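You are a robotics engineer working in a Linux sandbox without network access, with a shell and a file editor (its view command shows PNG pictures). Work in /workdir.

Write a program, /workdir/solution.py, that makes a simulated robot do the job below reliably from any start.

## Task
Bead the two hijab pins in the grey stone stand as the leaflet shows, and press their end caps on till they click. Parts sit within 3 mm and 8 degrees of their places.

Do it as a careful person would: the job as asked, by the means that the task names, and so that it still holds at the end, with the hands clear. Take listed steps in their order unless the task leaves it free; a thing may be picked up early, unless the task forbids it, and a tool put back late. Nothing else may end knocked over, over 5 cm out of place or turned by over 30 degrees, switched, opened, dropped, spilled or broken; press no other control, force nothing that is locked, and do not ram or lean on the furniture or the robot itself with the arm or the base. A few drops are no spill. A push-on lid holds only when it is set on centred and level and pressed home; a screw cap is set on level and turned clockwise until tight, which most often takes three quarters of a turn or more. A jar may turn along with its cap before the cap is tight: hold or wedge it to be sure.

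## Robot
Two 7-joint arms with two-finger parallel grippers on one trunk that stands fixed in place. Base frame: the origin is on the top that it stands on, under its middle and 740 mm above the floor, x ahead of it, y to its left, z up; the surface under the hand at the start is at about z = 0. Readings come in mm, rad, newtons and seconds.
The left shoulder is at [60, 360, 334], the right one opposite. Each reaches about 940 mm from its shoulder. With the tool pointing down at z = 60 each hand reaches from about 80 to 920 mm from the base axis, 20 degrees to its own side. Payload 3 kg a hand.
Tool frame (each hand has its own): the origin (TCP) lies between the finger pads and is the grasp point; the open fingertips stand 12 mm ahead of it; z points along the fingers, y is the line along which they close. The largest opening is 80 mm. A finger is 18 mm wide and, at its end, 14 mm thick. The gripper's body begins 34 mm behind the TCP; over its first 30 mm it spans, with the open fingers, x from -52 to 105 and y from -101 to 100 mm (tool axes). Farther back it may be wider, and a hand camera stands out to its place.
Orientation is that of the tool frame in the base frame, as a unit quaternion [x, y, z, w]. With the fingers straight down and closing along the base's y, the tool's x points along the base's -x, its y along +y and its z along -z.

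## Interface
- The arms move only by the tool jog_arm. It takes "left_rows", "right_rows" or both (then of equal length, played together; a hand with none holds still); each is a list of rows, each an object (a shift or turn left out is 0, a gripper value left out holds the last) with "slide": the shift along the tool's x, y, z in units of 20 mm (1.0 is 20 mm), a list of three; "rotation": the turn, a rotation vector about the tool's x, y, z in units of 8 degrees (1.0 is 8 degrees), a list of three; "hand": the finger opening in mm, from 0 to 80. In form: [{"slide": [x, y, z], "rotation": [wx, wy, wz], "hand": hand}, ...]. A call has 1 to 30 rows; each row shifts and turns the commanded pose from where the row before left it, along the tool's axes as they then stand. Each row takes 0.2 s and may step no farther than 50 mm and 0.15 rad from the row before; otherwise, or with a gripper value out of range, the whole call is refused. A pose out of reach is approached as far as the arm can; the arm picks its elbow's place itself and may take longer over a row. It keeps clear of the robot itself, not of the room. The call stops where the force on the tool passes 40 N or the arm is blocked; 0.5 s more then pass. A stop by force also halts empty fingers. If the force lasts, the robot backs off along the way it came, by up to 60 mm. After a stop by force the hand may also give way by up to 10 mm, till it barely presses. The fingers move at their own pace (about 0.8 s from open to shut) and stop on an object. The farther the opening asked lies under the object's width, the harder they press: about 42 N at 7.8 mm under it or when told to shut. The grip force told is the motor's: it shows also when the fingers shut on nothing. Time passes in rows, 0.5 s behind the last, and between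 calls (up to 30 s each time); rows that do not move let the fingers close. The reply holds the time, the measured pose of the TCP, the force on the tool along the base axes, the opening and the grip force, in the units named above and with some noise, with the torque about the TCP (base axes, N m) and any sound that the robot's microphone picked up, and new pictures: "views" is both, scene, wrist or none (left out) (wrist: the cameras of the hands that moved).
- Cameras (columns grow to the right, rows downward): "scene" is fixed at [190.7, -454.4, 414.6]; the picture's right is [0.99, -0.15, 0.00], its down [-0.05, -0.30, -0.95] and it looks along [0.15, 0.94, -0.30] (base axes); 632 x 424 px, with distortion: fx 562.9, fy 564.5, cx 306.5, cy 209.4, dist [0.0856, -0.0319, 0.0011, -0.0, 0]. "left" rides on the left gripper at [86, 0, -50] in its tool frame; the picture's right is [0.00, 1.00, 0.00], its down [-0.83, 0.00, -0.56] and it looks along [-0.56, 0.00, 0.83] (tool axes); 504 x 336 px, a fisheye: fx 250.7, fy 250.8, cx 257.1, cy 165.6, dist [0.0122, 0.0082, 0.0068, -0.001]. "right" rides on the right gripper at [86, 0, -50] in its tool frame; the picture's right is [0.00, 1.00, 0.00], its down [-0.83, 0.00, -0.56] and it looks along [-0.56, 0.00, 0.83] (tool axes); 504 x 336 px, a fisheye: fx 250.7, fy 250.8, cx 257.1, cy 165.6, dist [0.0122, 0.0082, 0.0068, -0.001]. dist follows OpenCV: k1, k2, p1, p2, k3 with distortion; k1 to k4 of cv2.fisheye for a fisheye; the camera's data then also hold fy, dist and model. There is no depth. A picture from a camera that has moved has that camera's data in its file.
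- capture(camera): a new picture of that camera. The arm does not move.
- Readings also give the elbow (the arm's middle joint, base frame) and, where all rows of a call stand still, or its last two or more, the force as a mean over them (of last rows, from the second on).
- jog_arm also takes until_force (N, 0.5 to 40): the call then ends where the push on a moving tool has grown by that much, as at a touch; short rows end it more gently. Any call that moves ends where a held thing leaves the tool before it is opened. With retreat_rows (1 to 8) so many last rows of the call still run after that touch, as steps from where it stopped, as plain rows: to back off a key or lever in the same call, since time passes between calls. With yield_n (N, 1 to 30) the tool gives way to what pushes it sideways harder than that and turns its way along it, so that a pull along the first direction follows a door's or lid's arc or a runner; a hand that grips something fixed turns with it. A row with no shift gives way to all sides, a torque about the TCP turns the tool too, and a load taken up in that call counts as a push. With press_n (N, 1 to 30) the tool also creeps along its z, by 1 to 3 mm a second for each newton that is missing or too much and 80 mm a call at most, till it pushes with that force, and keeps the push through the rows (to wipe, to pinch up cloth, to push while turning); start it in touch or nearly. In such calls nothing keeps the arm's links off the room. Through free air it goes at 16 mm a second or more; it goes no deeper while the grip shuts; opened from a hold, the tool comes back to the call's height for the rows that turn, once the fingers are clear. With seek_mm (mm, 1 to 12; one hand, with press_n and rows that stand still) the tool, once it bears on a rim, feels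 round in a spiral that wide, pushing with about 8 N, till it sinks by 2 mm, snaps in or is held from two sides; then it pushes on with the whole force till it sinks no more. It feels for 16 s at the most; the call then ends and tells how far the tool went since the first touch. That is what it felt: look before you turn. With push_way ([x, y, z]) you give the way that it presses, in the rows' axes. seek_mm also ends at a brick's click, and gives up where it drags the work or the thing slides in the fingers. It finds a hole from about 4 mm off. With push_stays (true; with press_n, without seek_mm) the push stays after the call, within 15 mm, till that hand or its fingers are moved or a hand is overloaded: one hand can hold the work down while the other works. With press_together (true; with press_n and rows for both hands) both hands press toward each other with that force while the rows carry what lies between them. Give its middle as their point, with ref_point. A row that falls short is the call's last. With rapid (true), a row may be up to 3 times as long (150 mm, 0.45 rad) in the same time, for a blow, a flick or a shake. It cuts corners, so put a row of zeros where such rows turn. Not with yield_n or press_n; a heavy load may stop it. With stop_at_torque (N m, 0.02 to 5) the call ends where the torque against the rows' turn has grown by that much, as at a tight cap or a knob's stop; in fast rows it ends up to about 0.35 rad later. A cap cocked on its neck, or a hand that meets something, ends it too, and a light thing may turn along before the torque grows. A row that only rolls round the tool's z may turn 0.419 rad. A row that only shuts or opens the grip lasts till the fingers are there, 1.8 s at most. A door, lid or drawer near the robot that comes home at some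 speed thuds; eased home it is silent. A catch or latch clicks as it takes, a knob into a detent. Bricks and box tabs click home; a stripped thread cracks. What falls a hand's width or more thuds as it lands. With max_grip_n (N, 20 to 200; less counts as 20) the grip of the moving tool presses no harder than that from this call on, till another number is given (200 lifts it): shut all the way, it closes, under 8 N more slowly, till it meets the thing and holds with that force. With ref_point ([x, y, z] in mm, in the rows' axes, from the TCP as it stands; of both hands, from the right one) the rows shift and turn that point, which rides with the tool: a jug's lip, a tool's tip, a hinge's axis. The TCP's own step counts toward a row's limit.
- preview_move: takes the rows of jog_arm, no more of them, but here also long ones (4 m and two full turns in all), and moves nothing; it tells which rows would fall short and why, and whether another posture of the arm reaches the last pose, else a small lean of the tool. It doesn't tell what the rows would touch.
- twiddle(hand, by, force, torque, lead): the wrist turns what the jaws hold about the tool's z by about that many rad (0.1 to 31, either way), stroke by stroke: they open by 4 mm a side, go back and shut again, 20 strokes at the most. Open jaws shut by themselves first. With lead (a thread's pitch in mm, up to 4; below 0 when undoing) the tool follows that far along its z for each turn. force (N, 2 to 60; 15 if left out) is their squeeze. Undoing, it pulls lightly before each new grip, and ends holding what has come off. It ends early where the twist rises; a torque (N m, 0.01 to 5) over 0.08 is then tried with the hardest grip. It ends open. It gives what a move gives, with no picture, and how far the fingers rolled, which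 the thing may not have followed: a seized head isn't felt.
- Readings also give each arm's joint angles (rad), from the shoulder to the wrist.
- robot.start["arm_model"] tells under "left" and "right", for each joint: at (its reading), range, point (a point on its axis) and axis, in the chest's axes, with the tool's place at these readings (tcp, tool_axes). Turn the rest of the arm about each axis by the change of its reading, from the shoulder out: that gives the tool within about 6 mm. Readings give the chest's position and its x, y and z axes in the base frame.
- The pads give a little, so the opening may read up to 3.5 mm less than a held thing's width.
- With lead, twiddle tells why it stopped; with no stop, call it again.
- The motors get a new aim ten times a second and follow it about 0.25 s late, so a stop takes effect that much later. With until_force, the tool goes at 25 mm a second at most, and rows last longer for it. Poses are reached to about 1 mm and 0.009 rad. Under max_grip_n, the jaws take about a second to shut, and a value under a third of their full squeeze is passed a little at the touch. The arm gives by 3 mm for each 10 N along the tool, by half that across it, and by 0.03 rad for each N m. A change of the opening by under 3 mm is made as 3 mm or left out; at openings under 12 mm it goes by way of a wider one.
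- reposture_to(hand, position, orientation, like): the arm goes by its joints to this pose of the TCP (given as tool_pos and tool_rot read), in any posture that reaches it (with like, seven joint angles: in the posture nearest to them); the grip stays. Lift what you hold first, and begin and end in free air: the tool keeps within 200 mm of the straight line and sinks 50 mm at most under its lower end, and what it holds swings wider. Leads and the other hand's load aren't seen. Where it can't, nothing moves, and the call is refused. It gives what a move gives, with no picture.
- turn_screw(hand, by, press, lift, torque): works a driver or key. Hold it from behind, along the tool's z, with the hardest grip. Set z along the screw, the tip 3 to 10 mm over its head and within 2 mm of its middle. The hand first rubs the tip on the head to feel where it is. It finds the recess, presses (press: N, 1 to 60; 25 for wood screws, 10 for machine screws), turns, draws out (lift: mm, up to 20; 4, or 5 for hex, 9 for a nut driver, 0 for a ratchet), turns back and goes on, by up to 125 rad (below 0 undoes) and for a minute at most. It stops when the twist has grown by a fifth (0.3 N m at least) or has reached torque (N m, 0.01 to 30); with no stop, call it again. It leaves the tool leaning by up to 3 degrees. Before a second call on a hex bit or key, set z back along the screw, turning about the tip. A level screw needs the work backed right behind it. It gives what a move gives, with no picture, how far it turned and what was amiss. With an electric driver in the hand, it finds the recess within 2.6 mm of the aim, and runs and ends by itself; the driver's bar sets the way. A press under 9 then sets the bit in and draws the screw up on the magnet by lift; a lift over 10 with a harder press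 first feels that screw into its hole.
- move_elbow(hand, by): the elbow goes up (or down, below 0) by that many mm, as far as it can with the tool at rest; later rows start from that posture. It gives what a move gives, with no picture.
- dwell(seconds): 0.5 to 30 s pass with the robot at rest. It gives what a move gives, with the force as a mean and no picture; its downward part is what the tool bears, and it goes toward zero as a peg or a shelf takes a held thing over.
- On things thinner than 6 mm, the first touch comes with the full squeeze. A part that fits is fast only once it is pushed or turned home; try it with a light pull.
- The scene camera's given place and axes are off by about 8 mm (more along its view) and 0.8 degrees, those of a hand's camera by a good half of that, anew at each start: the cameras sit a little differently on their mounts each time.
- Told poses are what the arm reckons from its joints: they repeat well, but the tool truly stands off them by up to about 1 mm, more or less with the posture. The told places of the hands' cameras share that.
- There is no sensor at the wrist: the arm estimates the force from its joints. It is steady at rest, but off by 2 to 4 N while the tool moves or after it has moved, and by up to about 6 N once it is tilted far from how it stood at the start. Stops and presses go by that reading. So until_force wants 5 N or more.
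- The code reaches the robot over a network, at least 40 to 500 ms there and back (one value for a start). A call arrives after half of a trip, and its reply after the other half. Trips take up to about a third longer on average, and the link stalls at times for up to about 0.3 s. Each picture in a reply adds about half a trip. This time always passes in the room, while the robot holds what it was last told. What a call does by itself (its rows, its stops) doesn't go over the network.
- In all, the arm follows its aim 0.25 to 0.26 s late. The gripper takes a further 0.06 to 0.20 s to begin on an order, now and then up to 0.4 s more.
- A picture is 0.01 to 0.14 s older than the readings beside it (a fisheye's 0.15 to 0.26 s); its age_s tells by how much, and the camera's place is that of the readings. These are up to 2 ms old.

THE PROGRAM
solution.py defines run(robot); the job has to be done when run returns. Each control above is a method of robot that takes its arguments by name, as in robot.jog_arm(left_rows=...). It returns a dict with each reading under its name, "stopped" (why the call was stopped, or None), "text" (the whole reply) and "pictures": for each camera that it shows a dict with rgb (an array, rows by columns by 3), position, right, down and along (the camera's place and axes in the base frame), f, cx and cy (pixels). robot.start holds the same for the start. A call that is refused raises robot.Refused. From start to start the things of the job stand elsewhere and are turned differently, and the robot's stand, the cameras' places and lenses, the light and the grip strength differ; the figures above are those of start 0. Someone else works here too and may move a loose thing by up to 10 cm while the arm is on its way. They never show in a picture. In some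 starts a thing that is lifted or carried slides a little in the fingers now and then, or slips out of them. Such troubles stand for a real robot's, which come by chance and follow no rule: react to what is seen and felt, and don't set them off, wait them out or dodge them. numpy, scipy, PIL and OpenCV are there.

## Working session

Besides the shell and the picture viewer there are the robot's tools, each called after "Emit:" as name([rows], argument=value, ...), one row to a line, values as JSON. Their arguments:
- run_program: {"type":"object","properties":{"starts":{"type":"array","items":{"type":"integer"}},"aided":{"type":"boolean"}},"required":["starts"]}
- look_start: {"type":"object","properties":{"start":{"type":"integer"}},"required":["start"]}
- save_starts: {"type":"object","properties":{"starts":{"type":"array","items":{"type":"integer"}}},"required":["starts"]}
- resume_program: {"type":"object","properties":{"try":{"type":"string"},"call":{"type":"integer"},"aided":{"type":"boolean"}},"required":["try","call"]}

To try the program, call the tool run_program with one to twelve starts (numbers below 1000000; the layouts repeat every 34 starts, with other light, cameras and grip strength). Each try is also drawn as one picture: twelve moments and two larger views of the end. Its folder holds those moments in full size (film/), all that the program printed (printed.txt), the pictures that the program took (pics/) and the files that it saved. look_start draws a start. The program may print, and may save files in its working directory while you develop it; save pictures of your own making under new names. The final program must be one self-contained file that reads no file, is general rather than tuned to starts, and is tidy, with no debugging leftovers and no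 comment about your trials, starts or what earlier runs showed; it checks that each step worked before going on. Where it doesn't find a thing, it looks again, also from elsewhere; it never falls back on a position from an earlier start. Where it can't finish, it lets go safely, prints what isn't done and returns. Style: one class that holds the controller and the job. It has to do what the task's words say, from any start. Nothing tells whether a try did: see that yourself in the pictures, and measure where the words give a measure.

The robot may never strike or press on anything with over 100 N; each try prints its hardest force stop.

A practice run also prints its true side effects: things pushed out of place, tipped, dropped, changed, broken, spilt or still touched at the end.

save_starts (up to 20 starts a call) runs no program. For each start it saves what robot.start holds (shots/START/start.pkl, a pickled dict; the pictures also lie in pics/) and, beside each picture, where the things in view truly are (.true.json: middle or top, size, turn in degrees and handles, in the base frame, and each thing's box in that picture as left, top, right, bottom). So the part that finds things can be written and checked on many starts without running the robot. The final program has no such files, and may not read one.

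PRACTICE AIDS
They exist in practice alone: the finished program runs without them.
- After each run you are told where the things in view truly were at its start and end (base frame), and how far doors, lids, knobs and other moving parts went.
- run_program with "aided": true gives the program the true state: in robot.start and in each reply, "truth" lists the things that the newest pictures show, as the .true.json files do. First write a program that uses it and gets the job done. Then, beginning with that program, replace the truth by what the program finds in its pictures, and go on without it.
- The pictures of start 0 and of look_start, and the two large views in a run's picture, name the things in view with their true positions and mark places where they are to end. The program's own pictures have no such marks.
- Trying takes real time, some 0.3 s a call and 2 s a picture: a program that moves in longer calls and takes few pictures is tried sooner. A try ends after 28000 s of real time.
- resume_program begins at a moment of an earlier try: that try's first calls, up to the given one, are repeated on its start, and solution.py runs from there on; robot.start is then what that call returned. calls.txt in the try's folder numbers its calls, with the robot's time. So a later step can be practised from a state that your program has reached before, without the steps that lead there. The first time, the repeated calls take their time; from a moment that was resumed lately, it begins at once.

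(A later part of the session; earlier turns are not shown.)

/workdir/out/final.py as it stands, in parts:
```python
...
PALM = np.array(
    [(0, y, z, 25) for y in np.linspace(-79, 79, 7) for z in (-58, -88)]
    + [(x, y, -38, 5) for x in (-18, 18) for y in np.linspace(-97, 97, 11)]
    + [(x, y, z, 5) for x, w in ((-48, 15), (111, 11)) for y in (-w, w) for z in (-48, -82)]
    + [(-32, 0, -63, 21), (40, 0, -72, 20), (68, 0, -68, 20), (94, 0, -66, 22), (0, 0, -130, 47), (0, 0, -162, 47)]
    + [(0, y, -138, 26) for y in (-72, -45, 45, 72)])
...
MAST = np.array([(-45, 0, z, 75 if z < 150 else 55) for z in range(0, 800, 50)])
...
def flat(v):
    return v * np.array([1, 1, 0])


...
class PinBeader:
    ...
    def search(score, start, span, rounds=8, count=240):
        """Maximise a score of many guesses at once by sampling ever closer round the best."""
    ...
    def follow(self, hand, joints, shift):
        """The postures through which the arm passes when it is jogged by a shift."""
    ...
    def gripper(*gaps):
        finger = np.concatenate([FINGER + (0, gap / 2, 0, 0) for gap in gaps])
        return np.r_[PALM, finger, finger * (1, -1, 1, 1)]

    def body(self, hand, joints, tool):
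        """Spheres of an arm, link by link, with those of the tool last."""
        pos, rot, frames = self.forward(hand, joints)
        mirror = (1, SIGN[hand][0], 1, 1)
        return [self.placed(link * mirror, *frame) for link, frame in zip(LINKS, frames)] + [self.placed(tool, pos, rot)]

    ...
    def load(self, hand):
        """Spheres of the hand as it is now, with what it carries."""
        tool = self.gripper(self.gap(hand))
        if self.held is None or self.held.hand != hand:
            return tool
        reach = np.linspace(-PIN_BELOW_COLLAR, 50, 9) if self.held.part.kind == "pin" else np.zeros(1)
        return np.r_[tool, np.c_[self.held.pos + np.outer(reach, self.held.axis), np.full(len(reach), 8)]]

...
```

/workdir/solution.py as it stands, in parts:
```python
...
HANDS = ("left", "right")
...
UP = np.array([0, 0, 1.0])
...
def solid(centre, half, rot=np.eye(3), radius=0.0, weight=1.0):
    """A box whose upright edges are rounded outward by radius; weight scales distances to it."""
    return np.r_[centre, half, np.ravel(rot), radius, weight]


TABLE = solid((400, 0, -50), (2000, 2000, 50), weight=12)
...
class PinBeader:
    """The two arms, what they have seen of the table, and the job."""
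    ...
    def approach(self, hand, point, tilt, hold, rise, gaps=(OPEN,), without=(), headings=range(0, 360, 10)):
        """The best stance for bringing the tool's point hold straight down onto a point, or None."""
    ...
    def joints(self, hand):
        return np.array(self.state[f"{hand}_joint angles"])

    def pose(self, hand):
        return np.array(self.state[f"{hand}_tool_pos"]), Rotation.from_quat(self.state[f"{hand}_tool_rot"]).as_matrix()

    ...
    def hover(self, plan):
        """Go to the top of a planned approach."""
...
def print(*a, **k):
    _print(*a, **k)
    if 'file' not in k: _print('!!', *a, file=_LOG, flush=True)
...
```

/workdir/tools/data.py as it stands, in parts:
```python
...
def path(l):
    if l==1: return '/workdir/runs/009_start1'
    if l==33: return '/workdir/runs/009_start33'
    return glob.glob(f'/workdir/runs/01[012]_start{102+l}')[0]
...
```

```bash
cd /workdir; grep -v '^    \.' runs/017_start17/log.txt | cut -c1-250 | head -150; tail -50 runs/017_start17/log.txt | cut -c1-250
```

```text
[0 0s] > survey
[0 0s] > hover <l t30 h185 c0.0 p[290 400 240] y0>
[4 5s] > hover <l t30 h195 c0.1 p[440 410 230] y0>
[7 8s] > hover <l t30 h185 c0.1 p[550 370 240] y0>
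[10 11s] > hover <l t30 h170 c0.0 p[540 170 240] y0>
[13 13s] > hover <l t30 h155 c0.1 p[390 190 230] y0>
[16 16s] > hover <l t30 h130 c0.1 p[230 170 230] y0>
[19 19s] > hover <r t30 h215 c0.1 p[300  40 230] y0>
[23 24s] > hover <r t30 h245 c0.1 p[470  30 230] y0>
[26 26s] > hover <r t30 h180 c0.2 p[450 220 230] y0>
[30 31s] > hover <r t30 h245 c0.1 p[260 230 230] y0>
[33]   calibrate -> None [ 2.9  -0.93  2.07][ 0.21 -0.1   0.18] [0.21 4.18 0.54][0.06 0.05 0.1 ]
[33]   calibrate -> None [ 2.8  -0.43  2.43][ 0.04 -0.07  0.04] [0.46 3.24 0.53][0.17 0.03 0.19]
[33]   calibrate -> None [ 4.34 -1.09  3.89][0.1  0.16 0.11] [0.83 3.37 1.87][0.16 0.05 0.12]
[33]   survey -> None <gold pin [235.3  95.1  50. ] > <silver pin [283.2  96.7  50. ] > <green bead [290.3 174.1   5. ] > <blue bead [326.5 187.6   5. ] > <white bead [362.4 423.5   5. ] > <pink bead [424.2  67.4   5. ] > <red bead [188.1 231.3   5. 
[33 34s] > seat_pin <gold pin [235.3  95.1  50. ] >
[33 34s] > tune right
[33 34s] > hover <r t30 h195 c0.1 p[278. 277.  52.] y0>
[37 48s] > hover <r t15 h240 c0.1 p[278. 277.  52.] y0>
[40 51s] > hover <r t30 h240 c0.1 p[259.  96.  50.] y0>
[43 54s] > hover <r t15 h285 c0.1 p[259.  96.  50.] y0>
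[46]   calibrate -> None [ 4.19 -1.09  3.76][0.12 0.14 0.1 ] [-0.3   3.15  1.82][ 0.2  -0.11  0.1 ]
[46 57s] > hover <r t25 h330 c0.3 p[235.  95.  88.] y0>
[53]   confirm_box block -> <box [259.4  96.4   0. ] 1.8 s0.89> 
[53]   find_tip <gold pin [235.3  95.1  50. ] > -> ([235.59  95.66 107.  ] 0.41)  TRUE [235.0, 95.0, 55.0] tilt 0
[53 62s] > grasp <gold pin [235.6  95.7  50. ] > <r t25 h330 c0.3 p[235.  95.  88.] y0> [235.59  95.66  88.  ] 2.80
[58 69s] > hover <r t25 h210 c0.1 p[303. 288.  90.] y0>
[67]   confirm_box stand -> <box [277.6 276.1   0. ] 203.4 s0.80> 
[67 78s] > lower_onto <r t25 h210 c0.1 p[303. 288.  90.] y0> [-37.01   0.06  76.97] [303.35 287.22  52.  ] ((0 0) [3. 0.] [1.5 2.6] [-1.5  2.6]) 12
[82]   find_tip <gold pin [303.2 287.8  52. ] > -> ([303.65 287.41 109.  ] 0.46)  TRUE [303.0, 288.0, 57.0] tilt 0
[82 95s] > seat_pin <silver pin [283.2  96.7  50. ] >
[82 95s] > tune right
[82 95s] > hover <r t25 h230 c0.4 p[283.  97.  78.] y0>
[89]   confirm_box block -> <box [259.4  96.5   0. ] 1.0 s0.89> 
[89]   find_tip <silver pin [283.2  96.7  50. ] > -> ([283.25  96.51  97.  ] 0.33)  TRUE [283.0, 97.0, 50.0] tilt 0
[89 103s] > grasp <silver pin [283.2  96.5  50. ] > <r t25 h230 c0.4 p[283.  97.  78.] y0> [283.25  96.51  78.  ] 2.80
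[94 109s] > hover <r t25 h70 c0.6 p[252. 266.  80.] y0>
[105]   confirm_box stand -> <box [277.2 276.5   0. ] 203.1 s0.80> 
[105 122s] > lower_onto <r t25 h70 c0.6 p[252. 266.  80.] y0> [-31.62   0.18  67.9 ] [251.5  265.47  52.  ] ((0 0) [3. 0.] [1.5 2.6] [-1.5  2.6]) 12
[120]   find_tip <silver pin [251.8 265.6  52. ] > -> ([252.41 266.72  99.  ] 0.32)  TRUE [251.0, 265.0, 52.0] tilt 0
[120 139s] > fit_part <green bead [290.3 174.1   5. ] >
[120 139s] > pick <green bead [290.3 174.1   5. ] > <r t15 h260 c1.6 p[290. 174.   5.] y0>
[120 139s] > tune right
[120 139s] > hover <r t15 h260 c1.6 p[290. 174.   5.] y0>
[130]   inspect <green bead [290.7 174.5   5. ] > -> True  TRUE [289.0, 174.0, 5.0] tilt 0
[130 152s] > grasp <green bead [290.7 174.5   5. ] > <r t15 h260 c1.6 p[290. 174.   5.] y0> [290.74 174.54   5.  ] 15.00
[136 158s] > hover <r t15 h60 c0.7 p[303. 288.  87.] y0>
[146]   confirm_box stand -> <box [277.2 276.7   0. ] 203.3 s0.80> 
[146]   find_tip <gold pin [303.2 287.8  52. ] > -> ([303.29 287.93 109.  ] 0.50)  TRUE [303.0, 288.0, 57.0] tilt 0
[146]   in_hand (<v> <v>) -> ([-1.71 -0.34 10.2 ] [ 0.29  0.   -0.96] 0.57)  was [-3.21 -0.    9.8 ] [ 0.26  0.   -0.97] world [284.38 299.13 144.6 ] [0.02 0.02 1.  ] TRUE [284.0, 298.0, 144.0] tilt 1
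[146 170s] > lower_onto <r t15 h60 c0.7 p[303. 288.  87.] y0> [-3.14 -0.36 14.99] [303.29 287.93 109.  ] ((0 0) (1.30 0) (-1.30 0) (0 1.30)) 7
[160 184s] > fit_part <blue bead [326.5 187.6   5. ] >
[160 184s] > pick <blue bead [326.5 187.6   5. ] > <r t15 h290 c1.3 p[327. 188.   5.] y0>
[160 184s] > tune right
[160 184s] > hover <r t15 h290 c1.3 p[327. 188.   5.] y0>
[170]   inspect <blue bead [326.5 188.    5. ] > -> True  TRUE [326.0, 187.0, 5.0] tilt 0
[170 196s] > grasp <blue bead [326.5 188.    5. ] > <r t15 h290 c1.3 p[327. 188.   5.] y0> [326.53 188.03   5.  ] 15.00
[175 203s] > hover <r t15 h70 c0.6 p[252. 266.  77.] y0>
[185]   confirm_box stand -> <box [277.2 276.6   0. ] 203.3 s0.80> 
[185]   find_tip <silver pin [251.8 265.6  52. ] > -> ([251.82 265.68  99.  ] 0.36)  TRUE [251.0, 265.0, 52.0] tilt 0
[185]   in_hand (<v> <v>) -> ([-2.65 -0.02  9.54] [ 0.28 -0.   -0.96] 0.61)  was [-2.86 -0.    9.48] [ 0.25 -0.   -0.97] world [231.65 272.99 135.5 ] [0.   0.02 1.  ] TRUE [232.0, 273.0, 136.0] tilt 0
[185 214s] > lower_onto <r t15 h70 c0.6 p[252. 266.  77.] y0> [-4.03 -0.   14.35] [251.82 265.68  99.  ] ((0 0) (1.30 0) (-1.30 0) (0 1.30)) 7
[199 228s] > fit_part <white bead [362.4 423.5   5. ] >
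[199 228s] > pick <white bead [362.4 423.5   5. ] > <l t25 h180 c0.3 p[362. 423.   5.] y0>
[199 228s] > tune left
[199 228s] > hover <l t30 h135 c0.2 p[278. 277.  52.] y0>
[206 240s] > hover <l t15 h180 c0.8 p[278. 277.  52.] y0>
[209 243s] > hover <l t30 h135 c0.2 p[259.  96.  50.] y0>
[213 248s] > hover <l t15 h90 c0.1 p[259.  96.  50.] y0>
[217]   calibrate -> None [ 3.11 -1.1   4.04][ 0.09 -0.01  0.07] [-0.2   2.98  1.64][ 0.21 -0.11  0.1 ]
[217 252s] > hover <l t25 h180 c0.3 p[362. 423.   5.] y0>
[224]   inspect <white bead [363.  423.8   5. ] > -> True  TRUE [362.0, 423.0, 5.0] tilt 0
[224 259s] > grasp <white bead [363.  423.8   5. ] > <l t25 h180 c0.3 p[362. 423.   5.] y0> [363.03 423.75   5.  ] 15.00
[229 266s] > hover <l t25 h160 c0.9 p[303. 288.  87.] y0>
[237]   confirm_box stand -> <box [277.6 276.7   0. ] 203.2 s0.80> 
[237]   find_tip <gold pin [303.2 287.8  52. ] > -> ([303.05 288.23 109.  ] 0.45)  TRUE [303.0, 288.0, 57.0] tilt 0
[237]   in_hand (<v> <v>) -> ([-3.48  0.32 10.85] [ 0.41  0.   -0.91] 0.48)  was [-4.25  0.   10.49] [ 0.42  0.   -0.91] world [292.94 268.31 145.2 ] [ 0.01 -0.    1.  ] TRUE [292.0, 268.0, 145.0] tilt 0
[237 272s] > lower_onto <l t25 h160 c0.9 p[303. 288.  87.] y0> [-5.55  0.32 15.4 ] [303.05 288.23 109.  ] ((0 0) (1.30 0) (-1.30 0) (0 1.30)) 7
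[249 284s] > fit_part <pink bead [424.2  67.4   5. ] >
[249 284s] > pick <pink bead [424.2  67.4   5. ] > <r t25 h220 c0.2 p[424.  67.   5.] y0>
[249 284s] > tune right
[249 284s] > hover <r t25 h220 c0.2 p[424.  67.   5.] y0>
[258]   inspect <pink bead [424.7  67.4   5. ] > -> True  TRUE [423.0, 67.0, 5.0] tilt 0
[258 296s] > grasp <pink bead [424.7  67.4   5. ] > <r t25 h220 c0.2 p[424.  67.   5.] y0> [424.68  67.35   5.  ] 15.00
[264 303s] > hover <r t25 h70 c0.5 p[252. 266.  77.] y0>
[274]   confirm_box stand -> <box [277.4 276.7   0. ] 203.1 s0.80> 
[274]   find_tip <silver pin [251.8 265.6  52. ] > -> ([251.77 265.47  99.  ] 0.39)  TRUE [251.0, 265.0, 52.0] tilt 0
[274]   in_hand (<v> <v>) -> ([-3.54  0.16 10.93] [ 0.43 -0.   -0.9 ] 0.52)  was [-4.51  0.   10.47] [ 0.42 -0.   -0.91] world [232.04 273.89 135.1 ] [0.   0.01 1.  ] TRUE [232.0, 274.0, 135.0] tilt 0
[274 315s] > lower_onto <r t25 h70 c0.5 p[252. 266.  77.] y0> [-5.72  0.16 15.43] [251.77 265.47  99.  ] ((0 0) (1.30 0) (-1.30 0) (0 1.30)) 7
[288 329s] > fit_part <red bead [188.1 231.3   5. ] >
[288 329s] > pick <red bead [188.1 231.3   5. ] > <r t35 h70 c0.8 p[188. 231.   5.] y0>
[288 329s] > tune right
[288 329s] > hover <r t35 h70 c0.8 p[188. 231.   5.] y0>
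!! Setback: the right hand fell short: None.
[295 340s] > recover
[296 342s] > fit_part <red bead [188.1 231.3   5. ] >
[296 342s] > pick <red bead [188.1 231.3   5. ] > <r t35 h70 c0.6 p[188. 231.   5.] y0>
[296 342s] > tune right
[296 342s] > hover <r t35 h70 c0.6 p[188. 231.   5.] y0>
!! Setback: the right hand fell short: None.
[301 347s] > recover
[302 350s] > fit_part <red bead [188.1 231.3   5. ] >
[302 350s] > pick <red bead [188.1 231.3   5. ] > <r t35 h70 c0.6 p[188. 231.   5.] y0>
[302 350s] > tune right
[302 350s] > hover <r t35 h70 c0.6 p[188. 231.   5.] y0>
!! Setback: the right hand fell short: None.
[307 356s] > recover
[308 358s] > fit_part <red bead [188.1 231.3   5. ] >
[308 358s] > pick <red bead [188.1 231.3   5. ] > <r t35 h70 c0.6 p[188. 231.   5.] y0>
[308 358s] > tune right
[308 358s] > hover <r t35 h70 c0.6 p[188. 231.   5.] y0>
!! Setback: the right hand fell short: None.
[313 363s] > recover
[314 365s] > fit_part <red bead [188.1 231.3   5. ] >
[314 365s] > pick <red bead [188.1 231.3   5. ] > <r t35 h70 c0.6 p[188. 231.   5.] y0>
[314 365s] > tune right
[314 365s] > hover <r t35 h70 c0.6 p[188. 231.   5.] y0>
!! Setback: the right hand fell short: None.
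!! Giving up: a step keeps failing.
[319 370s] > recover
[321 373s] > recover
!! Not done: red bead (gold), black bead (silver), white bead (gold), gold cap (gold), silver cap (silver)
!! cpu 28
[295 340s] > recover
    .296 jog r [175.9 235.9 103.9] F [-0.4, -0.1, -0.9] g 23.8 15
[296 342s] > fit_part <red bead [188.1 231.3   5. ] >
[296 342s] > pick <red bead [188.1 231.3   5. ] > <r t35 h70 c0.6 p[188. 231.   5.] y0>
[296 342s] > tune right
[296 342s] > hover <r t35 h70 c0.6 p[188. 231.   5.] y0>
    .297 rep r [187.9 231.5  58.8] F [-1.2, -0.4, -0.6] g 23.8 
    .298 jog r [196.5 227.4  58.7] F [-1.8, -0.7, -0.2] g 23.8 
    .301 jog r [176.1 236.   58.3] F [-2.0, 0.1, 0.4] g 23.8  right hand out of reach, approached as far as the arm can: row 2 (row 2: the arm would meet the robot's body; short by 9.0 mm and 0.0 rad)
!! Setback: the right hand fell short: None.
[301 347s] > recover
    .302 jog r [176.1 235.4 103.4] F [-0.4, 0.0, 1.8] g 23.8 15
[302 350s] > fit_part <red bead [188.1 231.3   5. ] >
[302 350s] > pick <red bead [188.1 231.3   5. ] > <r t35 h70 c0.6 p[188. 231.   5.] y0>
[302 350s] > tune right
[302 350s] > hover <r t35 h70 c0.6 p[188. 231.   5.] y0>
    .303 rep r [187.7 230.9  58.4] F [-1.4, -1.7, 0.0] g 23.8 
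    .304 jog r [197.  227.3  58.5] F [-1.0, -0.3, 0.0] g 23.8 
    .307 jog r [174.5 235.6  57.9] F [-0.8, -0.2, 0.7] g 23.8  right hand out of reach, approached as far as the arm can: row 2 (row 2: the arm would meet the robot's body; short by 8.0 mm and 0.0 rad)
!! Setback: the right hand fell short: None.
[307 356s] > recover
    .308 jog r [174.5 235.1 103. ] F [-0.9, -0.6, -0.3] g 23.8 15
[308 358s] > fit_part <red bead [188.1 231.3   5. ] >
[308 358s] > pick <red bead [188.1 231.3   5. ] > <r t35 h70 c0.6 p[188. 231.   5.] y0>
[308 358s] > tune right
[308 358s] > hover <r t35 h70 c0.6 p[188. 231.   5.] y0>
    .309 rep r [187.1 231.   58.7] F [-2.6, -0.1, -1.0] g 23.8 
    .310 jog r [197.2 227.5  58.5] F [-0.6, -0.6, -2.0] g 23.8 
    .313 jog r [174.2 235.4  58.5] F [-0.5, -0.7, -0.4] g 23.8  right hand out of reach, approached as far as the arm can: row 2 (row 2: the arm would meet the robot's body; short by 8.0 mm and 0.0 rad)
!! Setback: the right hand fell short: None.
[313 363s] > recover
    .314 jog r [174.6 235.3 103.5] F [-0.3, -0.8, 0.7] g 23.8 15
[314 365s] > fit_part <red bead [188.1 231.3   5. ] >
[314 365s] > pick <red bead [188.1 231.3   5. ] > <r t35 h70 c0.6 p[188. 231.   5.] y0>
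[314 365s] > tune right
[314 365s] > hover <r t35 h70 c0.6 p[188. 231.   5.] y0>
    .315 rep r [187.8 230.8  59. ] F [-1.5, -0.4, 1.7] g 23.8 
    .316 jog r [196.3 227.2  58.9] F [-0.9, -0.9, 2.3] g 23.8 
    .319 jog r [174.8 235.5  58.4] F [-0.5, -0.5, 3.5] g 23.8  right hand out of reach, approached as far as the arm can: row 2 (row 2: the arm would meet the robot's body; short by 8.0 mm and 0.0 rad)
!! Setback: the right hand fell short: None.
!! Giving up: a step keeps failing.
[319 370s] > recover
    .320 jog r [174.5 235.4 103.6] F [0.2, -0.2, 0.2] g 23.8 15
    .321 rep l [329.7 385.2 520.2] F [1.1, 1.5, -0.7] g 23.8 
[321 373s] > recover
    .322 jog r [174.9 234.5 148.5] F [-2.2, -1.7, 0.4] g 23.8 15
    .323 rep r [444.4  37.9 290.2] F [0.5, 2.7, -0.2] g 23.8 
    .324 rep r [ 329.9 -170.3  359.4] F [-0.3, 0.1, -1.2] g 23.8 
!! Not done: red bead (gold), black bead (silver), white bead (gold), gold cap (gold), silver cap (silver)
!! cpu 28
```

View /workdir/runs/017_start17/film.png

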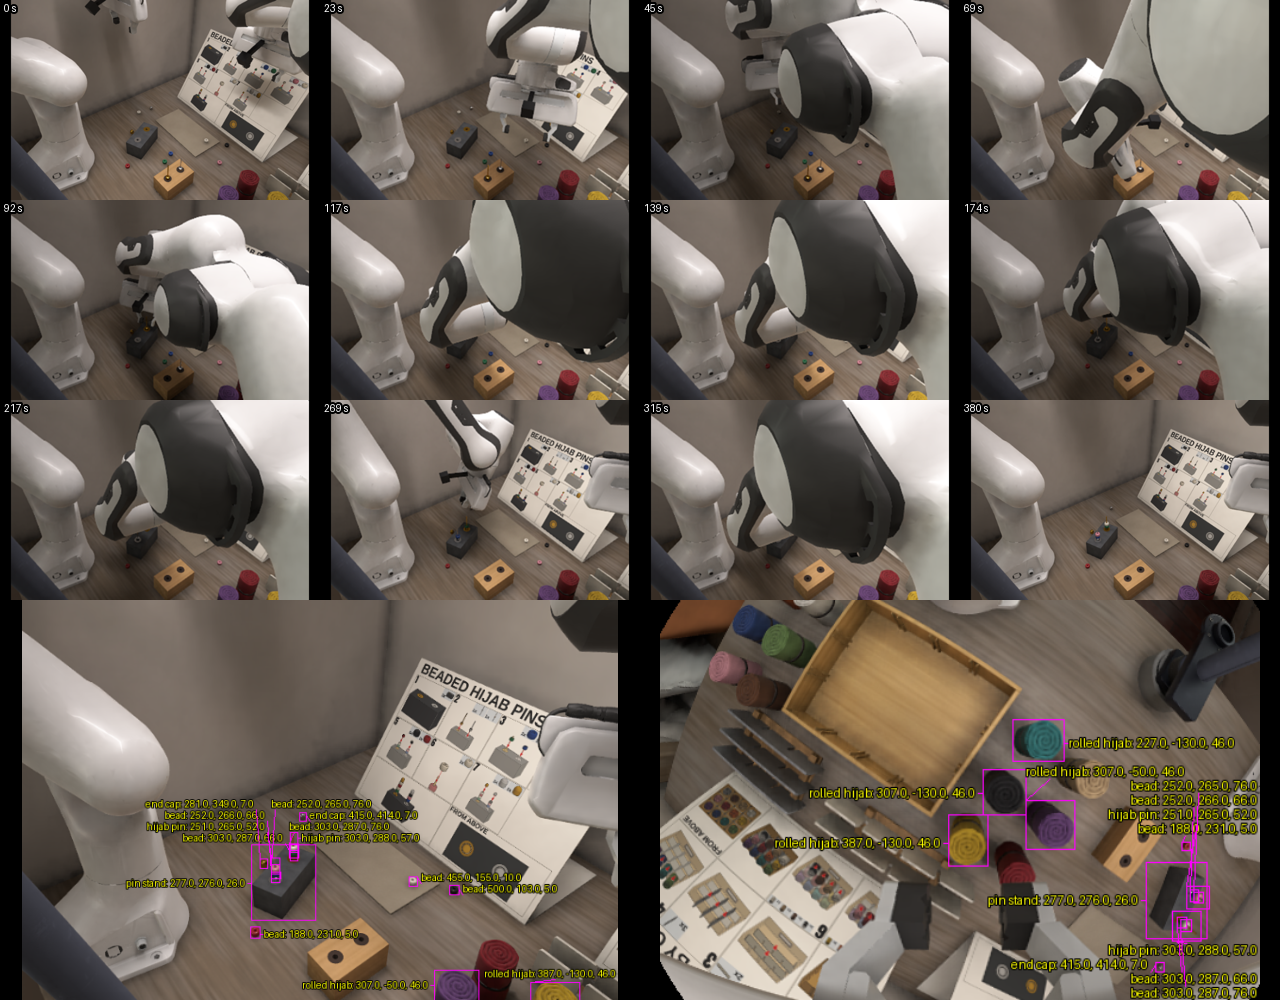

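```bash
cd /workdir; ls runs/017_start17 runs/017_start17/film; sed -n '/lower_onto <r t15 h60/,/fit_part/p' runs/017_start17/log.txt | cut -c1-200; grep -n "\.288 \|\.289 \|\.29[0-5] " runs/017_start17/log.txt | cut -c1-220
```

```text
runs/017_start17:
calls.txt
film
film.png
log.pkl
log.txt
pics
printed.txt
solution.py

runs/017_start17/film:
00_0s.png
01_23s.png
02_45s.png
03_69s.png
04_92s.png
05_117s.png
06_139s.png
07_174s.png
08_217s.png
09_269s.png
10_315s.png
11_380s.png
[146 170s] > lower_onto <r t15 h60 c0.7 p[303. 288.  87.] y0> [-3.14 -0.36 14.99] [303.29 287.93 109.  ] ((0 0) (1.30 0) (-1.30 0) (0 1.30)) 7
    .147 jog r [302.1 287.  154.9] F [-0.5, -0.4, 0.9] g 13.0 
    .148 jog r [304.  286.9 128. ] F [-1.8, -0.7, 0.9] g 13.0 
    .149 jog r [303.  287.6 127.8] F [-1.4, -0.7, 1.0] g 13.0 
    .150 jog r [302.6 286.7 127.7] F [-1.6, -0.9, 1.0] g 13.0 
    .151 jog r [304.1 286.7 127.6] F [-1.0, -0.7, 0.6] g 13.0 
    .152 jog r [302.8 286.6 127.5] F [-0.2, -0.9, 0.4] g 13.0 
    .153 jog r [303.4 287.5 127.4] F [0.0, -0.5, 0.4] g 13.0 
    .154 jog r [302.4 286.4 127.2] F [-0.7, -0.2, 0.1] g 13.0 
    .155 jog r [302.8 287.1 118.3] F [-2.1, 0.5, 1.9] g 13.0 5
    .156 jog r [302.9 286.7  98.1] F [-2.5, 2.4, 0.6] g 13.0 8
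    .157 jog r [302.8 286.7  98. ] F [-2.2, 2.0, 0.6] g 24.1 
    .158 jog r [302.5 286.5 154.5] F [-2.2, 1.0, -1.5] g 24.1 
[160 184s] > fit_part <blue bead [326.5 187.6   5. ] >
286:    .289 rep r [237.2 274.3 158.6] F [0.0, 0.4, -1.0] g 23.8 
287:    .290 rep r [202.3 205.  128.1] F [-1.1, -0.2, -0.5] g 23.8 
288:    .291 rep r [187.5 230.8  58.5] F [-0.3, -1.2, -0.4] g 23.8 
289:    .292 jog r [196.4 226.8  58.6] F [-0.5, 1.2, -0.1] g 23.8 
290:    .295 jog r [176.  235.7  58.2] F [-0.1, -0.7, 1.8] g 23.8  right hand out of reach, approached as far as the arm can: row 2 (row 2: the arm would meet the robot's body; short by 9.0 mm and 0.0 rad)
```

```bash
cd /workdir; cat > dev/x1.py <<'E'

import pickle
def run(robot):
    b = PinBeader(robot); rng=np.random.default_rng(0); out=[]
    b.room=[TABLE, solid((500,0,0),(400,2000,110)), solid((0,1145,0),(2000,500,2000)), solid((1100,0,0),(500,2000,400))]
    # small-step response
    plan=b.approach('right',np.array([300,280,170.]),25,0*UP,1,headings=[70]); b.hover(plan)
    p0,R=b.pose('right'); log=[]
    for d in [(0,0,0)]*3+[(.3,0,0)]*8+[(-.3,0,0)]*8+[(0,.3,0)]*8+[(0,-.3,0)]*8+[(1,0,0),(0,0,0),(1,0,0),(-1,0,0),(-1,0,0),(0,1,0),(0,1,0),(0,-1,0),(0,-1,0)]:
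        b.state=robot.jog_arm(right_rows=[{'slide':(np.array(d)@R/20).tolist()}]); log.append((d,(b.pose('right')[0]-p0).round(1).tolist()))
    print(*log,sep='\n',file=open('steps.txt','w'))
    f=open('prev.txt','w')
    for k in range(150):
        hand=HANDS[k//75]
        ang=np.radians(rng.uniform(-85,45) if hand=='left' else rng.uniform(-85,10))
        c=np.array([60,360,0.]) if (k%3 or hand=='left') else np.array([-45,0,0.])
        if c[1]==0: ang=np.radians(rng.uniform(10,40))
        way=np.array([np.cos(ang),np.sin(ang),0]); p=c+way*(290 if c[1] else 370)+150*UP
        h=rng.uniform(0,360); tilt=rng.choice([0,15,25,35,45])
        plan=b.approach(hand,p,tilt,0*UP,1,headings=h+np.arange(0,40,10))
        if not plan: continue
        try: b.hover(plan)
        except Setback as e: print(e,file=f); continue
        pos,R=b.pose(hand)
        for z in (10,90):
            rows=[{'slide':((z-pos[2])*UP@R/20).tolist()}]+[{'slide':(-way*10@R/20).tolist()}]*28
            t=robot.preview_move(**{hand+'_rows':rows})['text']
            print(k,z,t,file=f); out.append((hand,b.joints(hand),b.joints(HANDS[hand=='left']),pos,R,z,way,t))
    pickle.dump(out,open('prev.pkl','wb'))
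E
cat src/*.py dev/x1.py > solution.py
```

```text
(no output)
```

Emit:
run_program(starts=[17], aided=true)

```text
start 17: the program ran to its end; ended at 560 s after 526 calls; force stops 11, the hardest at 40 N; side effects: none; picture: runs/018_start17/film.png
truly, at the start (base frame, mm): pin stand middle [277.0, 276.0, 26.0], turned -157.0 degrees; hijab pin middle [235.0, 95.0, 55.0], turned -88.0 degrees; bead middle [289.0, 174.0, 5.0], turned -117.0 degrees; bead middle [362.0, 423.0, 5.0], turned -46.0 degrees; bead middle [188.0, 231.0, 5.0], turned -39.0 degrees; bead middle [455.0, 155.0, 10.0], turned 134.0 degrees; hijab pin middle [283.0, 97.0, 50.0], turned -88.0 degrees; bead middle [326.0, 187.0, 5.0], turned -1.0 degrees; bead middle [423.0, 67.0, 5.0], turned -121.0 degrees; bead middle [500.0, 103.0, 5.0], turned -99.0 degrees; end cap middle [281.0, 349.0, 7.0], turned 115.0 degrees; end cap middle [415.0, 414.0, 7.0], turned -176.0 degrees; leaflet middle [636.0, 196.0, 133.0], turned -92.0 degrees; rolled hijab middle [387.0, -50.0, 46.0], turned -115.0 degrees; bead board middle [440.0, 238.0, 3.0], turned -91.0 degrees; rolled hijab middle [387.0, -130.0, 46.0], turned 44.0 degrees
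truly, at the end (base frame, mm): pin stand middle [277.0, 276.0, 26.0], turned -157.0 degrees; hijab pin middle [235.0, 95.0, 55.0], turned -88.0 degrees; bead middle [289.0, 174.0, 5.0], turned -117.0 degrees; bead middle [362.0, 423.0, 5.0], turned -46.0 degrees; bead middle [188.0, 231.0, 5.0], turned -39.0 degrees; bead middle [455.0, 155.0, 10.0], turned 134.0 degrees; hijab pin middle [283.0, 97.0, 50.0], turned -88.0 degrees; bead middle [326.0, 187.0, 5.0], turned -1.0 degrees; bead middle [423.0, 67.0, 5.0], turned -121.0 degrees; bead middle [500.0, 103.0, 5.0], turned -99.0 degrees; end cap middle [281.0, 349.0, 7.0], turned 115.0 degrees; end cap middle [415.0, 414.0, 7.0], turned -176.0 degrees; wooden block middle [259.0, 96.0, 25.0], turned 2.0 degrees; rolled hijab middle [227.0, -50.0, 46.0], turned 111.0 degrees; rolled hijab middle [307.0, -50.0, 46.0], turned 178.0 degrees; bead board middle [440.0, 238.0, 3.0], turned -91.0 degrees
```

```bash
cd /workdir; cat runs/018_start17/steps.txt | paste - - - - | cut -c1-200; cut -c1-420 runs/018_start17/prev.txt | head -14; grep -c . runs/018_start17/prev.txt; grep -v '^[0-9]' runs/018_start17/prev.txt | cut -c1-160 | sort | uniq -c | head -20
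```

```text
((0, 0, 0), [0.2, 0.0, 0.0])	((0, 0, 0), [0.2, 0.0, 0.0])	((0, 0, 0), [0.2, 0.0, 0.0])	((0.3, 0, 0), [0.2, 0.0, 0.0])
((0.3, 0, 0), [0.2, 0.0, 0.0])	((0.3, 0, 0), [0.2, 0.0, 0.0])	((0.3, 0, 0), [1.3, -0.8, 1.2])	((0.3, 0, 0), [1.3, -0.7, 1.2])
((0.3, 0, 0), [1.5, 0.0, 0.8])	((0.3, 0, 0), [1.5, 0.0, 0.9])	((0.3, 0, 0), [2.5, -0.7, 1.0])	((-0.3, 0, 0), [2.5, -0.6, 1.1])
((-0.3, 0, 0), [1.7, 0.0, 1.0])	((-0.3, 0, 0), [1.7, 0.0, 1.0])	((-0.3, 0, 0), [1.1, -0.7, 0.9])	((-0.3, 0, 0), [1.1, -0.7, 0.9])
((-0.3, 0, 0), [0.4, 0.0, 1.0])	((-0.3, 0, 0), [0.4, 0.0, 1.0])	((-0.3, 0, 0), [0.4, 0.0, 1.0])	((0, 0.3, 0), [0.4, 0.0, 1.0])
((0, 0.3, 0), [-0.4, 0.5, 0.9])	((0, 0.3, 0), [-0.5, 0.5, 0.9])	((0, 0.3, 0), [0.4, 1.2, 0.7])	((0, 0.3, 0), [0.4, 1.2, 0.7])
((0, 0.3, 0), [0.4, 1.2, 0.7])	((0, 0.3, 0), [-0.4, 1.7, 1.0])	((0, 0.3, 0), [-0.1, 2.6, 0.6])	((0, -0.3, 0), [-0.1, 2.6, 0.7])
((0, -0.3, 0), [-0.1, 2.0, 0.9])	((0, -0.3, 0), [-0.2, 2.0, 0.7])	((0, -0.3, 0), [-0.2, 2.0, 0.7])	((0, -0.3, 0), [-0.5, 0.9, 0.6])
((0, -0.3, 0), [-0.1, 0.3, 0.5])	((0, -0.3, 0), [-0.1, 0.3, 0.5])	((0, -0.3, 0), [-0.5, -0.2, 0.4])	((1, 0, 0), [0.7, -0.2, 0.6])
((0, 0, 0), [0.8, -0.2, 0.5])	((1, 0, 0), [2.2, -0.2, 0.3])	((-1, 0, 0), [1.1, -0.5, 0.6])	((-1, 0, 0), [0.1, -0.1, 0.6])
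((0, 1, 0), [0.1, 1.3, 0.3])	((0, 1, 0), [0.0, 1.3, 0.4])	((0, -1, 0), [0.1, 1.3, 0.4])	((0, -1, 0), [0.0, -0.3, 0.5])
0 10 left hand would fall short: row 14, 15, 16, 17, 18, 19, 20, 21, 22, 23, 24, 25, 26, 27, 28, 29 (row 14: the arm would meet the robot's body; short by 8.0 mm and 0.0 rad; no clear posture reaches the last pose from here)
0 90 left hand would fall short: row 8, 9, 10, 11, 12, 13, 14, 15, 16, 17, 18, 19, 20, 21, 22, 23, 24, 25, 26, 27, 28, 29 (row 8: the arm would meet the robot's body; short by 6.0 mm and 0.0 rad; no clear posture reaches the last pose from here)
3 10 left hand would fall short: row 7, 8, 9, 10, 11, 12, 13, 14, 15, 16, 17, 18, 19, 20, 21, 22, 23, 24, 25, 26, 27, 28, 29 (row 7: the arm would meet the robot's body; short by 12.0 mm and 0.0 rad; no clear posture reaches the last pose from here)
3 90 left hand would fall short: row 5, 6, 7, 8, 9, 10, 11, 12, 13, 14, 15, 16, 17, 18, 19, 20, 21, 22, 23, 24, 25, 26, 27, 28, 29 (row 5: the arm would meet the robot's body; short by 10.0 mm and 0.0 rad; no clear posture reaches the last pose from here)
the left arm did not get through: stopped (left hand): the force on the tool passed its limit at 40 N (the readings are from after the stop); the commanded pose is now the measured one
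the left arm did not get through: stopped (left hand): the arm was blocked (forearm on something outside); the commanded pose is now the measured one
7 10 left hand would fall short: row 13, 14, 15, 16, 17, 18, 19, 20, 21, 22, 23, 24, 25, 26, 27, 28, 29 (row 13: the arm would meet the robot's body; short by 5.0 mm and 0.0 rad; no clear posture reaches the last pose from here)
7 90 left hand would fall short: row 14, 15, 16, 17, 18, 19, 20, 21, 22, 23, 24, 25, 26, 27, 28, 29 (row 14: joint 4 at its end (1 is at the shoulder); short by 6.0 mm and 0.0 rad; no clear posture reaches the last pose from here)
8 10 left hand would fall short: row 1, 2, 3, 4, 5, 6, 7, 8, 9, 10, 11, 12, 13, 14, 15, 16, 17, 18, 19, 20, 21, 22, 23, 24, 25, 26, 27, 28, 29 (row 1: joint 1, 4 at its end (1 is at the shoulder); short by 60.0 mm and 0.0 rad; no clear posture reaches the last pose from here)
8 90 left hand would fall short: row 2, 3, 4, 5, 6, 7, 8, 9, 10, 11, 12, 13, 14, 15, 16, 17, 18, 19, 20, 21, 22, 23, 24, 25, 26, 27, 28, 29 (row 2: the arm would meet the robot's body; short by 9.0 mm and 0.0 rad; no clear posture reaches the last pose from here)
the left arm did not get through: stopped (left hand): the arm was blocked; the commanded pose is now the measured one
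the left arm did not get through: stopped (left hand): the arm was blocked (forearm on something outside); the commanded pose is now the measured one
the left arm did not get through: stopped (left hand): the arm was blocked (hand on something outside); the commanded pose is now the measured one
the left arm did not get through: stopped (left hand): the arm was blocked; the commanded pose is now the measured one
233
      2 no clear way for the left arm
      5 the left arm did not get through: stopped (left hand): the arm was blocked (forearm on something outside); the commanded pose is now the measured one
      1 the left arm did not get through: stopped (left hand): the arm was blocked (hand on something outside); the commanded pose is now the measured one
      6 the left arm did not get through: stopped (left hand): the arm was blocked; the commanded pose is now the measured one
     11 the left arm did not get through: stopped (left hand): the force on the tool passed its limit at 40 N (the readings are from after the stop); the commanded pose
```

```bash
cd /workdir; cat > dev/t_self.py <<'E'
import sys,pickle,re; sys.path.insert(0,'out')
from final import *
np.set_printoptions(precision=0,suppress=True,linewidth=200)
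b=PinBeader(SimpleNamespace(start={}))
D=pickle.load(open('runs/018_start17/prev.pkl','rb'))
R_=[]
for hand,q,qo,pos,R,z,way,t in D:
    m=re.search(r'\(row (\d+): ([^;]*); short by ([\d.]+)',t)
    if not m: print(t[:100]); continue
    r,why,s=int(m[1]),m[2],float(m[3])
    if 'body' not in why or r==1: continue
    p=flat(pos)+z*UP-way*(10*(r-1)-s)
    qq=b.follow(hand,b.follow(hand,q,(z-pos[2])*UP)[-1],-way*(10*(r-1)-s))[-1]
    links=b.body(hand,qq,b.gripper(24))
    L=b.body('left',qq if hand=='left' else qo,PALM)
    def d(A,B):
        M=cdist(A[:,:3],B[:,:3])-A[:,3:]-B[:,3]; i,j=np.unravel_index(M.argmin(),M.shape); return M.min(),i,j
    x=d(links[-1],L[0]); tool=b.gripper(24)[x[1]]
    print(hand[0],p,'why',why[10:30] if why!="the arm would meet the robot's body" else '','hand-base %.0f'%x[0],tool,'bz',L[0][x[2],2],'| hand-l1 %.0f'%d(links[-1],L[1])[0],'hand-up %.0f'%d(links[-1],L[2])[0],'wr-base %.0f'%d(np.r_[links[4],links[5]],np.r_[L[0],L[1]])[0],'wr-up %.0f'%d(np.r_[links[4],links[5]],L[2])[0],'mast %.0f %.0f'%(d(links[-1],MAST)[0],d(np.concatenate(links[2:-1]),MAST)[0]))
    R_.append((hand,p,R,qq,qo))
pickle.dump(R_,open('out/self.pkl','wb'))
E
cat src/*.py > out/final.py; python3 dev/t_self.py | sort -k1,1 -s | cut -c1-170 | awk 'NR%2==0' | head -90; grep -o "row [0-9]*: [^;]*" runs/018_start17/prev.txt | sed 's/row [0-9]*: //' | sort | uniq -c
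```

```text
l [228. 353.  10.] why  hand-base 25 [ 18. -97. -38.   5.] bz 36.0 | hand-l1 112 hand-up 190 wr-base -11 wr-up 29 mast 260 258
l [294. 300.  10.] why  hand-base 50 [   0.    0. -162.   47.] bz 108.0 | hand-l1 116 hand-up 196 wr-base 20 wr-up 76 mast 243 242
l [182. 234.  10.] why  hand-base 26 [111.  11. -48.   5.] bz 72.0 | hand-l1 125 hand-up 230 wr-base 72 wr-up 90 mast 154 148
l [253. 390.  10.] why  hand-base 26 [111.  11. -48.   5.] bz 36.0 | hand-l1 108 hand-up 169 wr-base -12 wr-up 47 mast 288 251
l [212. 332.  10.] why  hand-base 22 [111. -11. -48.   5.] bz 108.0 | hand-l1 109 hand-up 219 wr-base 76 wr-up 78 mast 240 245
l [134. 100.  90.] why  hand-base 83 [   0.  -72. -138.   26.] bz 184.0 | hand-l1 66 hand-up 171 wr-base 5 wr-up 74 mast 20 81
l [125. 218.  10.] why  hand-base 24 [ 18.  97. -38.   5.] bz 36.0 | hand-l1 142 hand-up 223 wr-base 101 wr-up 119 mast 127 167
l [218. 260.  10.] why  hand-base 24 [ 18. -97. -38.   5.] bz 36.0 | hand-l1 139 hand-up 238 wr-base 56 wr-up 75 mast 152 126
l [256. 368.  10.] why  hand-base 25 [ 18. -97. -38.   5.] bz 36.0 | hand-l1 155 hand-up 233 wr-base 34 wr-up 54 mast 267 267
l [232. 262.  10.] why  hand-base 26 [ 18.  97. -38.   5.] bz 36.0 | hand-l1 124 hand-up 198 wr-base 27 wr-up 73 mast 197 207
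l [221. 410.  10.] why  hand-base 19 [111. -11. -48.   5.] bz 72.0 | hand-l1 112 hand-up 227 wr-base 58 wr-up 66 mast 326 268
l [230. 289.  10.] why  hand-base 24 [ 18. -97. -38.   5.] bz 36.0 | hand-l1 140 hand-up 235 wr-base 59 wr-up 76 mast 177 173
l [268. 290.  10.] why  hand-base 79 [   0.    0. -162.   47.] bz 184.0 | hand-l1 75 hand-up 183 wr-base 19 wr-up 109 mast 256 66
l [167. 270.  10.] why  hand-base 24 [111.  11. -48.   5.] bz 108.0 | hand-l1 108 hand-up 213 wr-base 116 wr-up 118 mast 175 165
l [176. 202.  10.] why  hand-base 105 [   0.    0. -162.   47.] bz 294.0 | hand-l1 43 hand-up 133 wr-base 33 wr-up 102 mast 155 61
l [130. 179.  10.] why  hand-base 24 [111. -11. -48.   5.] bz 72.0 | hand-l1 127 hand-up 219 wr-base 48 wr-up 62 mast 73 116
l [196. 339.  90.] why  hand-base 17 [111.  11. -48.   5.] bz 184.0 | hand-l1 58 hand-up 158 wr-base 69 wr-up 72 mast 289 220
l [232. 320.  10.] why  hand-base 26 [ 18.  97. -38.   5.] bz 36.0 | hand-l1 85 hand-up 181 wr-base 24 wr-up 117 mast 224 69
l [218. 248.  10.] why  hand-base 24 [111.  11. -48.   5.] bz 72.0 | hand-l1 130 hand-up 219 wr-base 55 wr-up 84 mast 190 167
l [224. 221.  10.] why  hand-base 13 [   0.  -72. -138.   26.] bz 108.0 | hand-l1 101 hand-up 195 wr-base -5 wr-up 43 mast 133 155
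l [182. 137.  90.] why  hand-base 112 [   0.    0. -162.   47.] bz 239.0 | hand-l1 63 hand-up 164 wr-base 22 wr-up 107 mast 85 152
l [129. 224.  10.] why  hand-base 25 [ 18.  97. -38.   5.] bz 36.0 | hand-l1 131 hand-up 219 wr-base 106 wr-up 125 mast 135 159
r [103.  76.  90.] why  hand-base 183 [111.  11. -48.   5.] bz 184.0 | hand-l1 154 hand-up 255 wr-base 192 wr-up 282 mast -18 38
r [182. 274.  90.] why  hand-base 30 [ 94.   0. -66.  22.] bz 184.0 | hand-l1 77 hand-up 164 wr-base -22 wr-up 77 mast 210 45
r [63. 72. 90.] why  hand-base 129 [-18. -97. -38.   5.] bz 34.0 | hand-l1 117 hand-up 201 wr-base 143 wr-up 207 mast -24 -40
r [158. 222.  90.] why  hand-base 38 [ 18. -97. -38.   5.] bz 108.0 | hand-l1 67 hand-up 166 wr-base 68 wr-up 166 mast 133 -11
r [250. 286.  90.] why  hand-base 43 [ 18. -97. -38.   5.] bz 108.0 | hand-l1 85 hand-up 186 wr-base 98 wr-up 196 mast 224 33
r [71. 94. 90.] why  hand-base 141 [111. -11. -48.   5.] bz 184.0 | hand-l1 124 hand-up 228 wr-base 169 wr-up 256 mast -13 -36
r [198. 207.  10.] why  hand-base 33 [ 18. -97. -38.   5.] bz 36.0 | hand-l1 120 hand-up 215 wr-base 72 wr-up 173 mast 188 41
r [51. 22. 10.] why  hand-base 176 [ 18.  97. -38.   5.] bz 0.0 | hand-l1 243 hand-up 347 wr-base 153 wr-up 251 mast -23 76
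r [246. 203.  10.] why  hand-base 36 [   0.  -72. -138.   26.] bz 108.0 | hand-l1 132 hand-up 231 wr-base 55 wr-up 167 mast 131 2
r [129.  37.  10.] why  hand-base 188 [-18. -97. -38.   5.] bz 0.0 | hand-l1 204 hand-up 306 wr-base 172 wr-up 269 mast 26 -12
r [224. 284.  10.] why  hand-base 26 [ 18.  97. -38.   5.] bz 36.0 | hand-l1 106 hand-up 212 wr-base 41 wr-up 146 mast 201 32
r [257. 284.  10.] why  hand-base 28 [111. -11. -48.   5.] bz 36.0 | hand-l1 145 hand-up 234 wr-base 47 wr-up 152 mast 234 36
r [41. 38. 90.] why  hand-base 150 [   0.   72. -138.   26.] bz 184.0 | hand-l1 123 hand-up 224 wr-base 115 wr-up 194 mast -28 17
r [110. 156.  90.] why  hand-base 23 [   0.   72. -138.   26.] bz 184.0 | hand-l1 51 hand-up 146 wr-base -25 wr-up 72 mast 95 39
r [80. 35. 90.] why  hand-base 160 [-18. -97. -38.   5.] bz 72.0 | hand-l1 129 hand-up 221 wr-base 147 wr-up 213 mast -26 -38
r [177. 341.  90.] why  hand-base 14 [111.  11. -48.   5.] bz 184.0 | hand-l1 50 hand-up 160 wr-base 70 wr-up 143 mast 249 134
r [105.  32.  90.] why  hand-base 218 [-48. -15. -48.   5.] bz 108.0 | hand-l1 170 hand-up 265 wr-base 160 wr-up 243 mast -16 -22
r [242. 326.  10.] why  hand-base 31 [111.  11. -48.   5.] bz 36.0 | hand-l1 116 hand-up 217 wr-base 22 wr-up 127 mast 248 25
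r [93. 31. 10.] why  hand-base 167 [   0.    0. -162.   47.] bz 108.0 | hand-l1 163 hand-up 265 wr-base 96 wr-up 200 mast -11 -18
r [261. 327.  10.] why  hand-base 30 [ 18. -97. -38.   5.] bz 36.0 | hand-l1 120 hand-up 226 wr-base 74 wr-up 181 mast 280 62
r [79. 52. 10.] why  hand-base 134 [   0.   72. -138.   26.] bz 108.0 | hand-l1 165 hand-up 262 wr-base 113 wr-up 217 mast -19 4
r [191. 223.  10.] why  hand-base 29 [-18. -97. -38.   5.] bz 36.0 | hand-l1 111 hand-up 211 wr-base 60 wr-up 160 mast 183 44
r [212. 321.  10.] why  hand-base 32 [-48.  15. -48.   5.] bz 36.0 | hand-l1 95 hand-up 197 wr-base 17 wr-up 122 mast 231 19
r [83. 89. 10.] why  hand-base 102 [-18. -97. -38.   5.] bz 36.0 | hand-l1 146 hand-up 245 wr-base 117 wr-up 212 mast 21 -53
r [250. 344.  10.] why  hand-base 24 [111. -11. -48.   5.] bz 72.0 | hand-l1 129 hand-up 252 wr-base 40 wr-up 135 mast 289 64
r [192. 316.  10.] why  hand-base 28 [111. -11. -48.   5.] bz 108.0 | hand-l1 123 hand-up 234 wr-base 81 wr-up 172 mast 210 65
r [139.  40.  10.] why  hand-base 160 [ 18.  97. -38.   5.] bz 36.0 | hand-l1 183 hand-up 287 wr-base 172 wr-up 270 mast -2 -7
r [173. 250.  10.] why  hand-base 25 [ 18.  97. -38.   5.] bz 36.0 | hand-l1 123 hand-up 218 wr-base 28 wr-up 134 mast 181 52
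r [121. 157.  10.] why  hand-base 36 [-18. -97. -38.   5.] bz 36.0 | hand-l1 116 hand-up 210 wr-base 67 wr-up 154 mast 36 7
r [ 92. 154.  10.] why  hand-base 45 [   0.    0. -162.   47.] bz 144.0 | hand-l1 93 hand-up 190 wr-base 18 wr-up 118 mast 50 76
r [ 85. 109.  10.] why  hand-base 103 [ 18.  97. -38.   5.] bz 36.0 | hand-l1 182 hand-up 281 wr-base 170 wr-up 273 mast 14 10
r [120. 206.  10.] why  hand-base 25 [ 18.  97. -38.   5.] bz 36.0 | hand-l1 146 hand-up 237 wr-base 101 wr-up 206 mast 106 124
r [217. 212.  10.] why  hand-base 37 [-18.  97. -38.   5.] bz 0.0 | hand-l1 132 hand-up 244 wr-base 33 wr-up 133 mast 193 55
r [114.  98.  10.] why  hand-base 160 [111.  11. -48.   5.] bz 108.0 | hand-l1 195 hand-up 297 wr-base 169 wr-up 272 mast 16 95
r [260. 349.  10.] why  hand-base 30 [111.  11. -48.   5.] bz 36.0 | hand-l1 125 hand-up 227 wr-base 22 wr-up 129 mast 278 40
r [46. 33. 90.] why  hand-base 164 [111. -11. -48.   5.] bz 108.0 | hand-l1 163 hand-up 256 wr-base 159 wr-up 234 mast -22 -34
r [268. 377.  10.] why  hand-base 32 [-18. -97. -38.   5.] bz 36.0 | hand-l1 103 hand-up 224 wr-base 27 wr-up 150 mast 333 33
r [106.  93.  10.] why  hand-base 115 [-18.  97. -38.   5.] bz 34.0 | hand-l1 155 hand-up 253 wr-base 114 wr-up 213 mast -4 -39
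r [243. 267.  10.] why  hand-base 32 [  0. -79. -58.  25.] bz 36.0 | hand-l1 146 hand-up 240 wr-base 106 wr-up 217 mast 182 -35
r [221. 265.  10.] why  hand-base 28 [111.  11. -48.   5.] bz 72.0 | hand-l1 143 hand-up 248 wr-base 39 wr-up 143 mast 216 53
r [48. 71. 90.] why  hand-base 136 [111. -11. -48.   5.] bz 144.0 | hand-l1 127 hand-up 225 wr-base 172 wr-up 254 mast -21 -18
r [253. 294.  90.] why  hand-base 43 [ 18. -97. -38.   5.] bz 108.0 | hand-l1 74 hand-up 170 wr-base 73 wr-up 170 mast 256 42
r [141.  58.  10.] why  hand-base 97 [   0.    0. -162.   47.] bz 108.0 | hand-l1 143 hand-up 242 wr-base 48 wr-up 161 mast 13 2
r [177. 295.  90.] why  hand-base 32 [ 18.  97. -38.   5.] bz 108.0 | hand-l1 77 hand-up 165 wr-base 60 wr-up 123 mast 259 60
r [103. 159.  90.] why  hand-base 43 [-18. -97. -38.   5.] bz 108.0 | hand-l1 46 hand-up 141 wr-base 38 wr-up 117 mast 64 9
r [152.  56.  90.] why  hand-base 139 [   0.  -72. -138.   26.] bz 184.0 | hand-l1 125 hand-up 224 wr-base 133 wr-up 207 mast 9 -20
r [208. 226.  90.] why  hand-base 37 [111.  11. -48.   5.] bz 108.0 | hand-l1 72 hand-up 170 wr-base 35 wr-up 134 mast 169 56
r [64. 24. 10.] why  hand-base 186 [ 18.  97. -38.   5.] bz 0.0 | hand-l1 249 hand-up 342 wr-base 150 wr-up 248 mast -23 45
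r [174. 279.  10.] why  hand-base 31 [111.  11. -48.   5.] bz 108.0 | hand-l1 129 hand-up 232 wr-base 83 wr-up 173 mast 205 78
r [132. 195.  10.] why  hand-base 34 [-18. -97. -38.   5.] bz 36.0 | hand-l1 99 hand-up 202 wr-base 41 wr-up 146 mast 81 55
r [297. 273.  10.] why  hand-base 54 [   0.    0. -162.   47.] bz 108.0 | hand-l1 114 hand-up 221 wr-base 14 wr-up 141 mast 241 162
r [188. 234.  90.] why  hand-base 40 [ 94.   0. -66.  22.] bz 144.0 | hand-l1 53 hand-up 152 wr-base 27 wr-up 118 mast 167 49
      1 joint 1, 4 at its end (1 is at the shoulder)
      3 joint 2, 4 at its end (1 is at the shoulder)
      1 joint 3, 5 at its end (1 is at the shoulder)
     24 joint 4 at its end (1 is at the shoulder)
      1 joint 4, 5 at its end (1 is at the shoulder)
      1 joint 5 at its end (1 is at the shoulder)
      2 joint 6 at its end (1 is at the shoulder)
      2 the arm is stretched
     20 the arm would meet the other arm
    152 the arm would meet the robot's body
```

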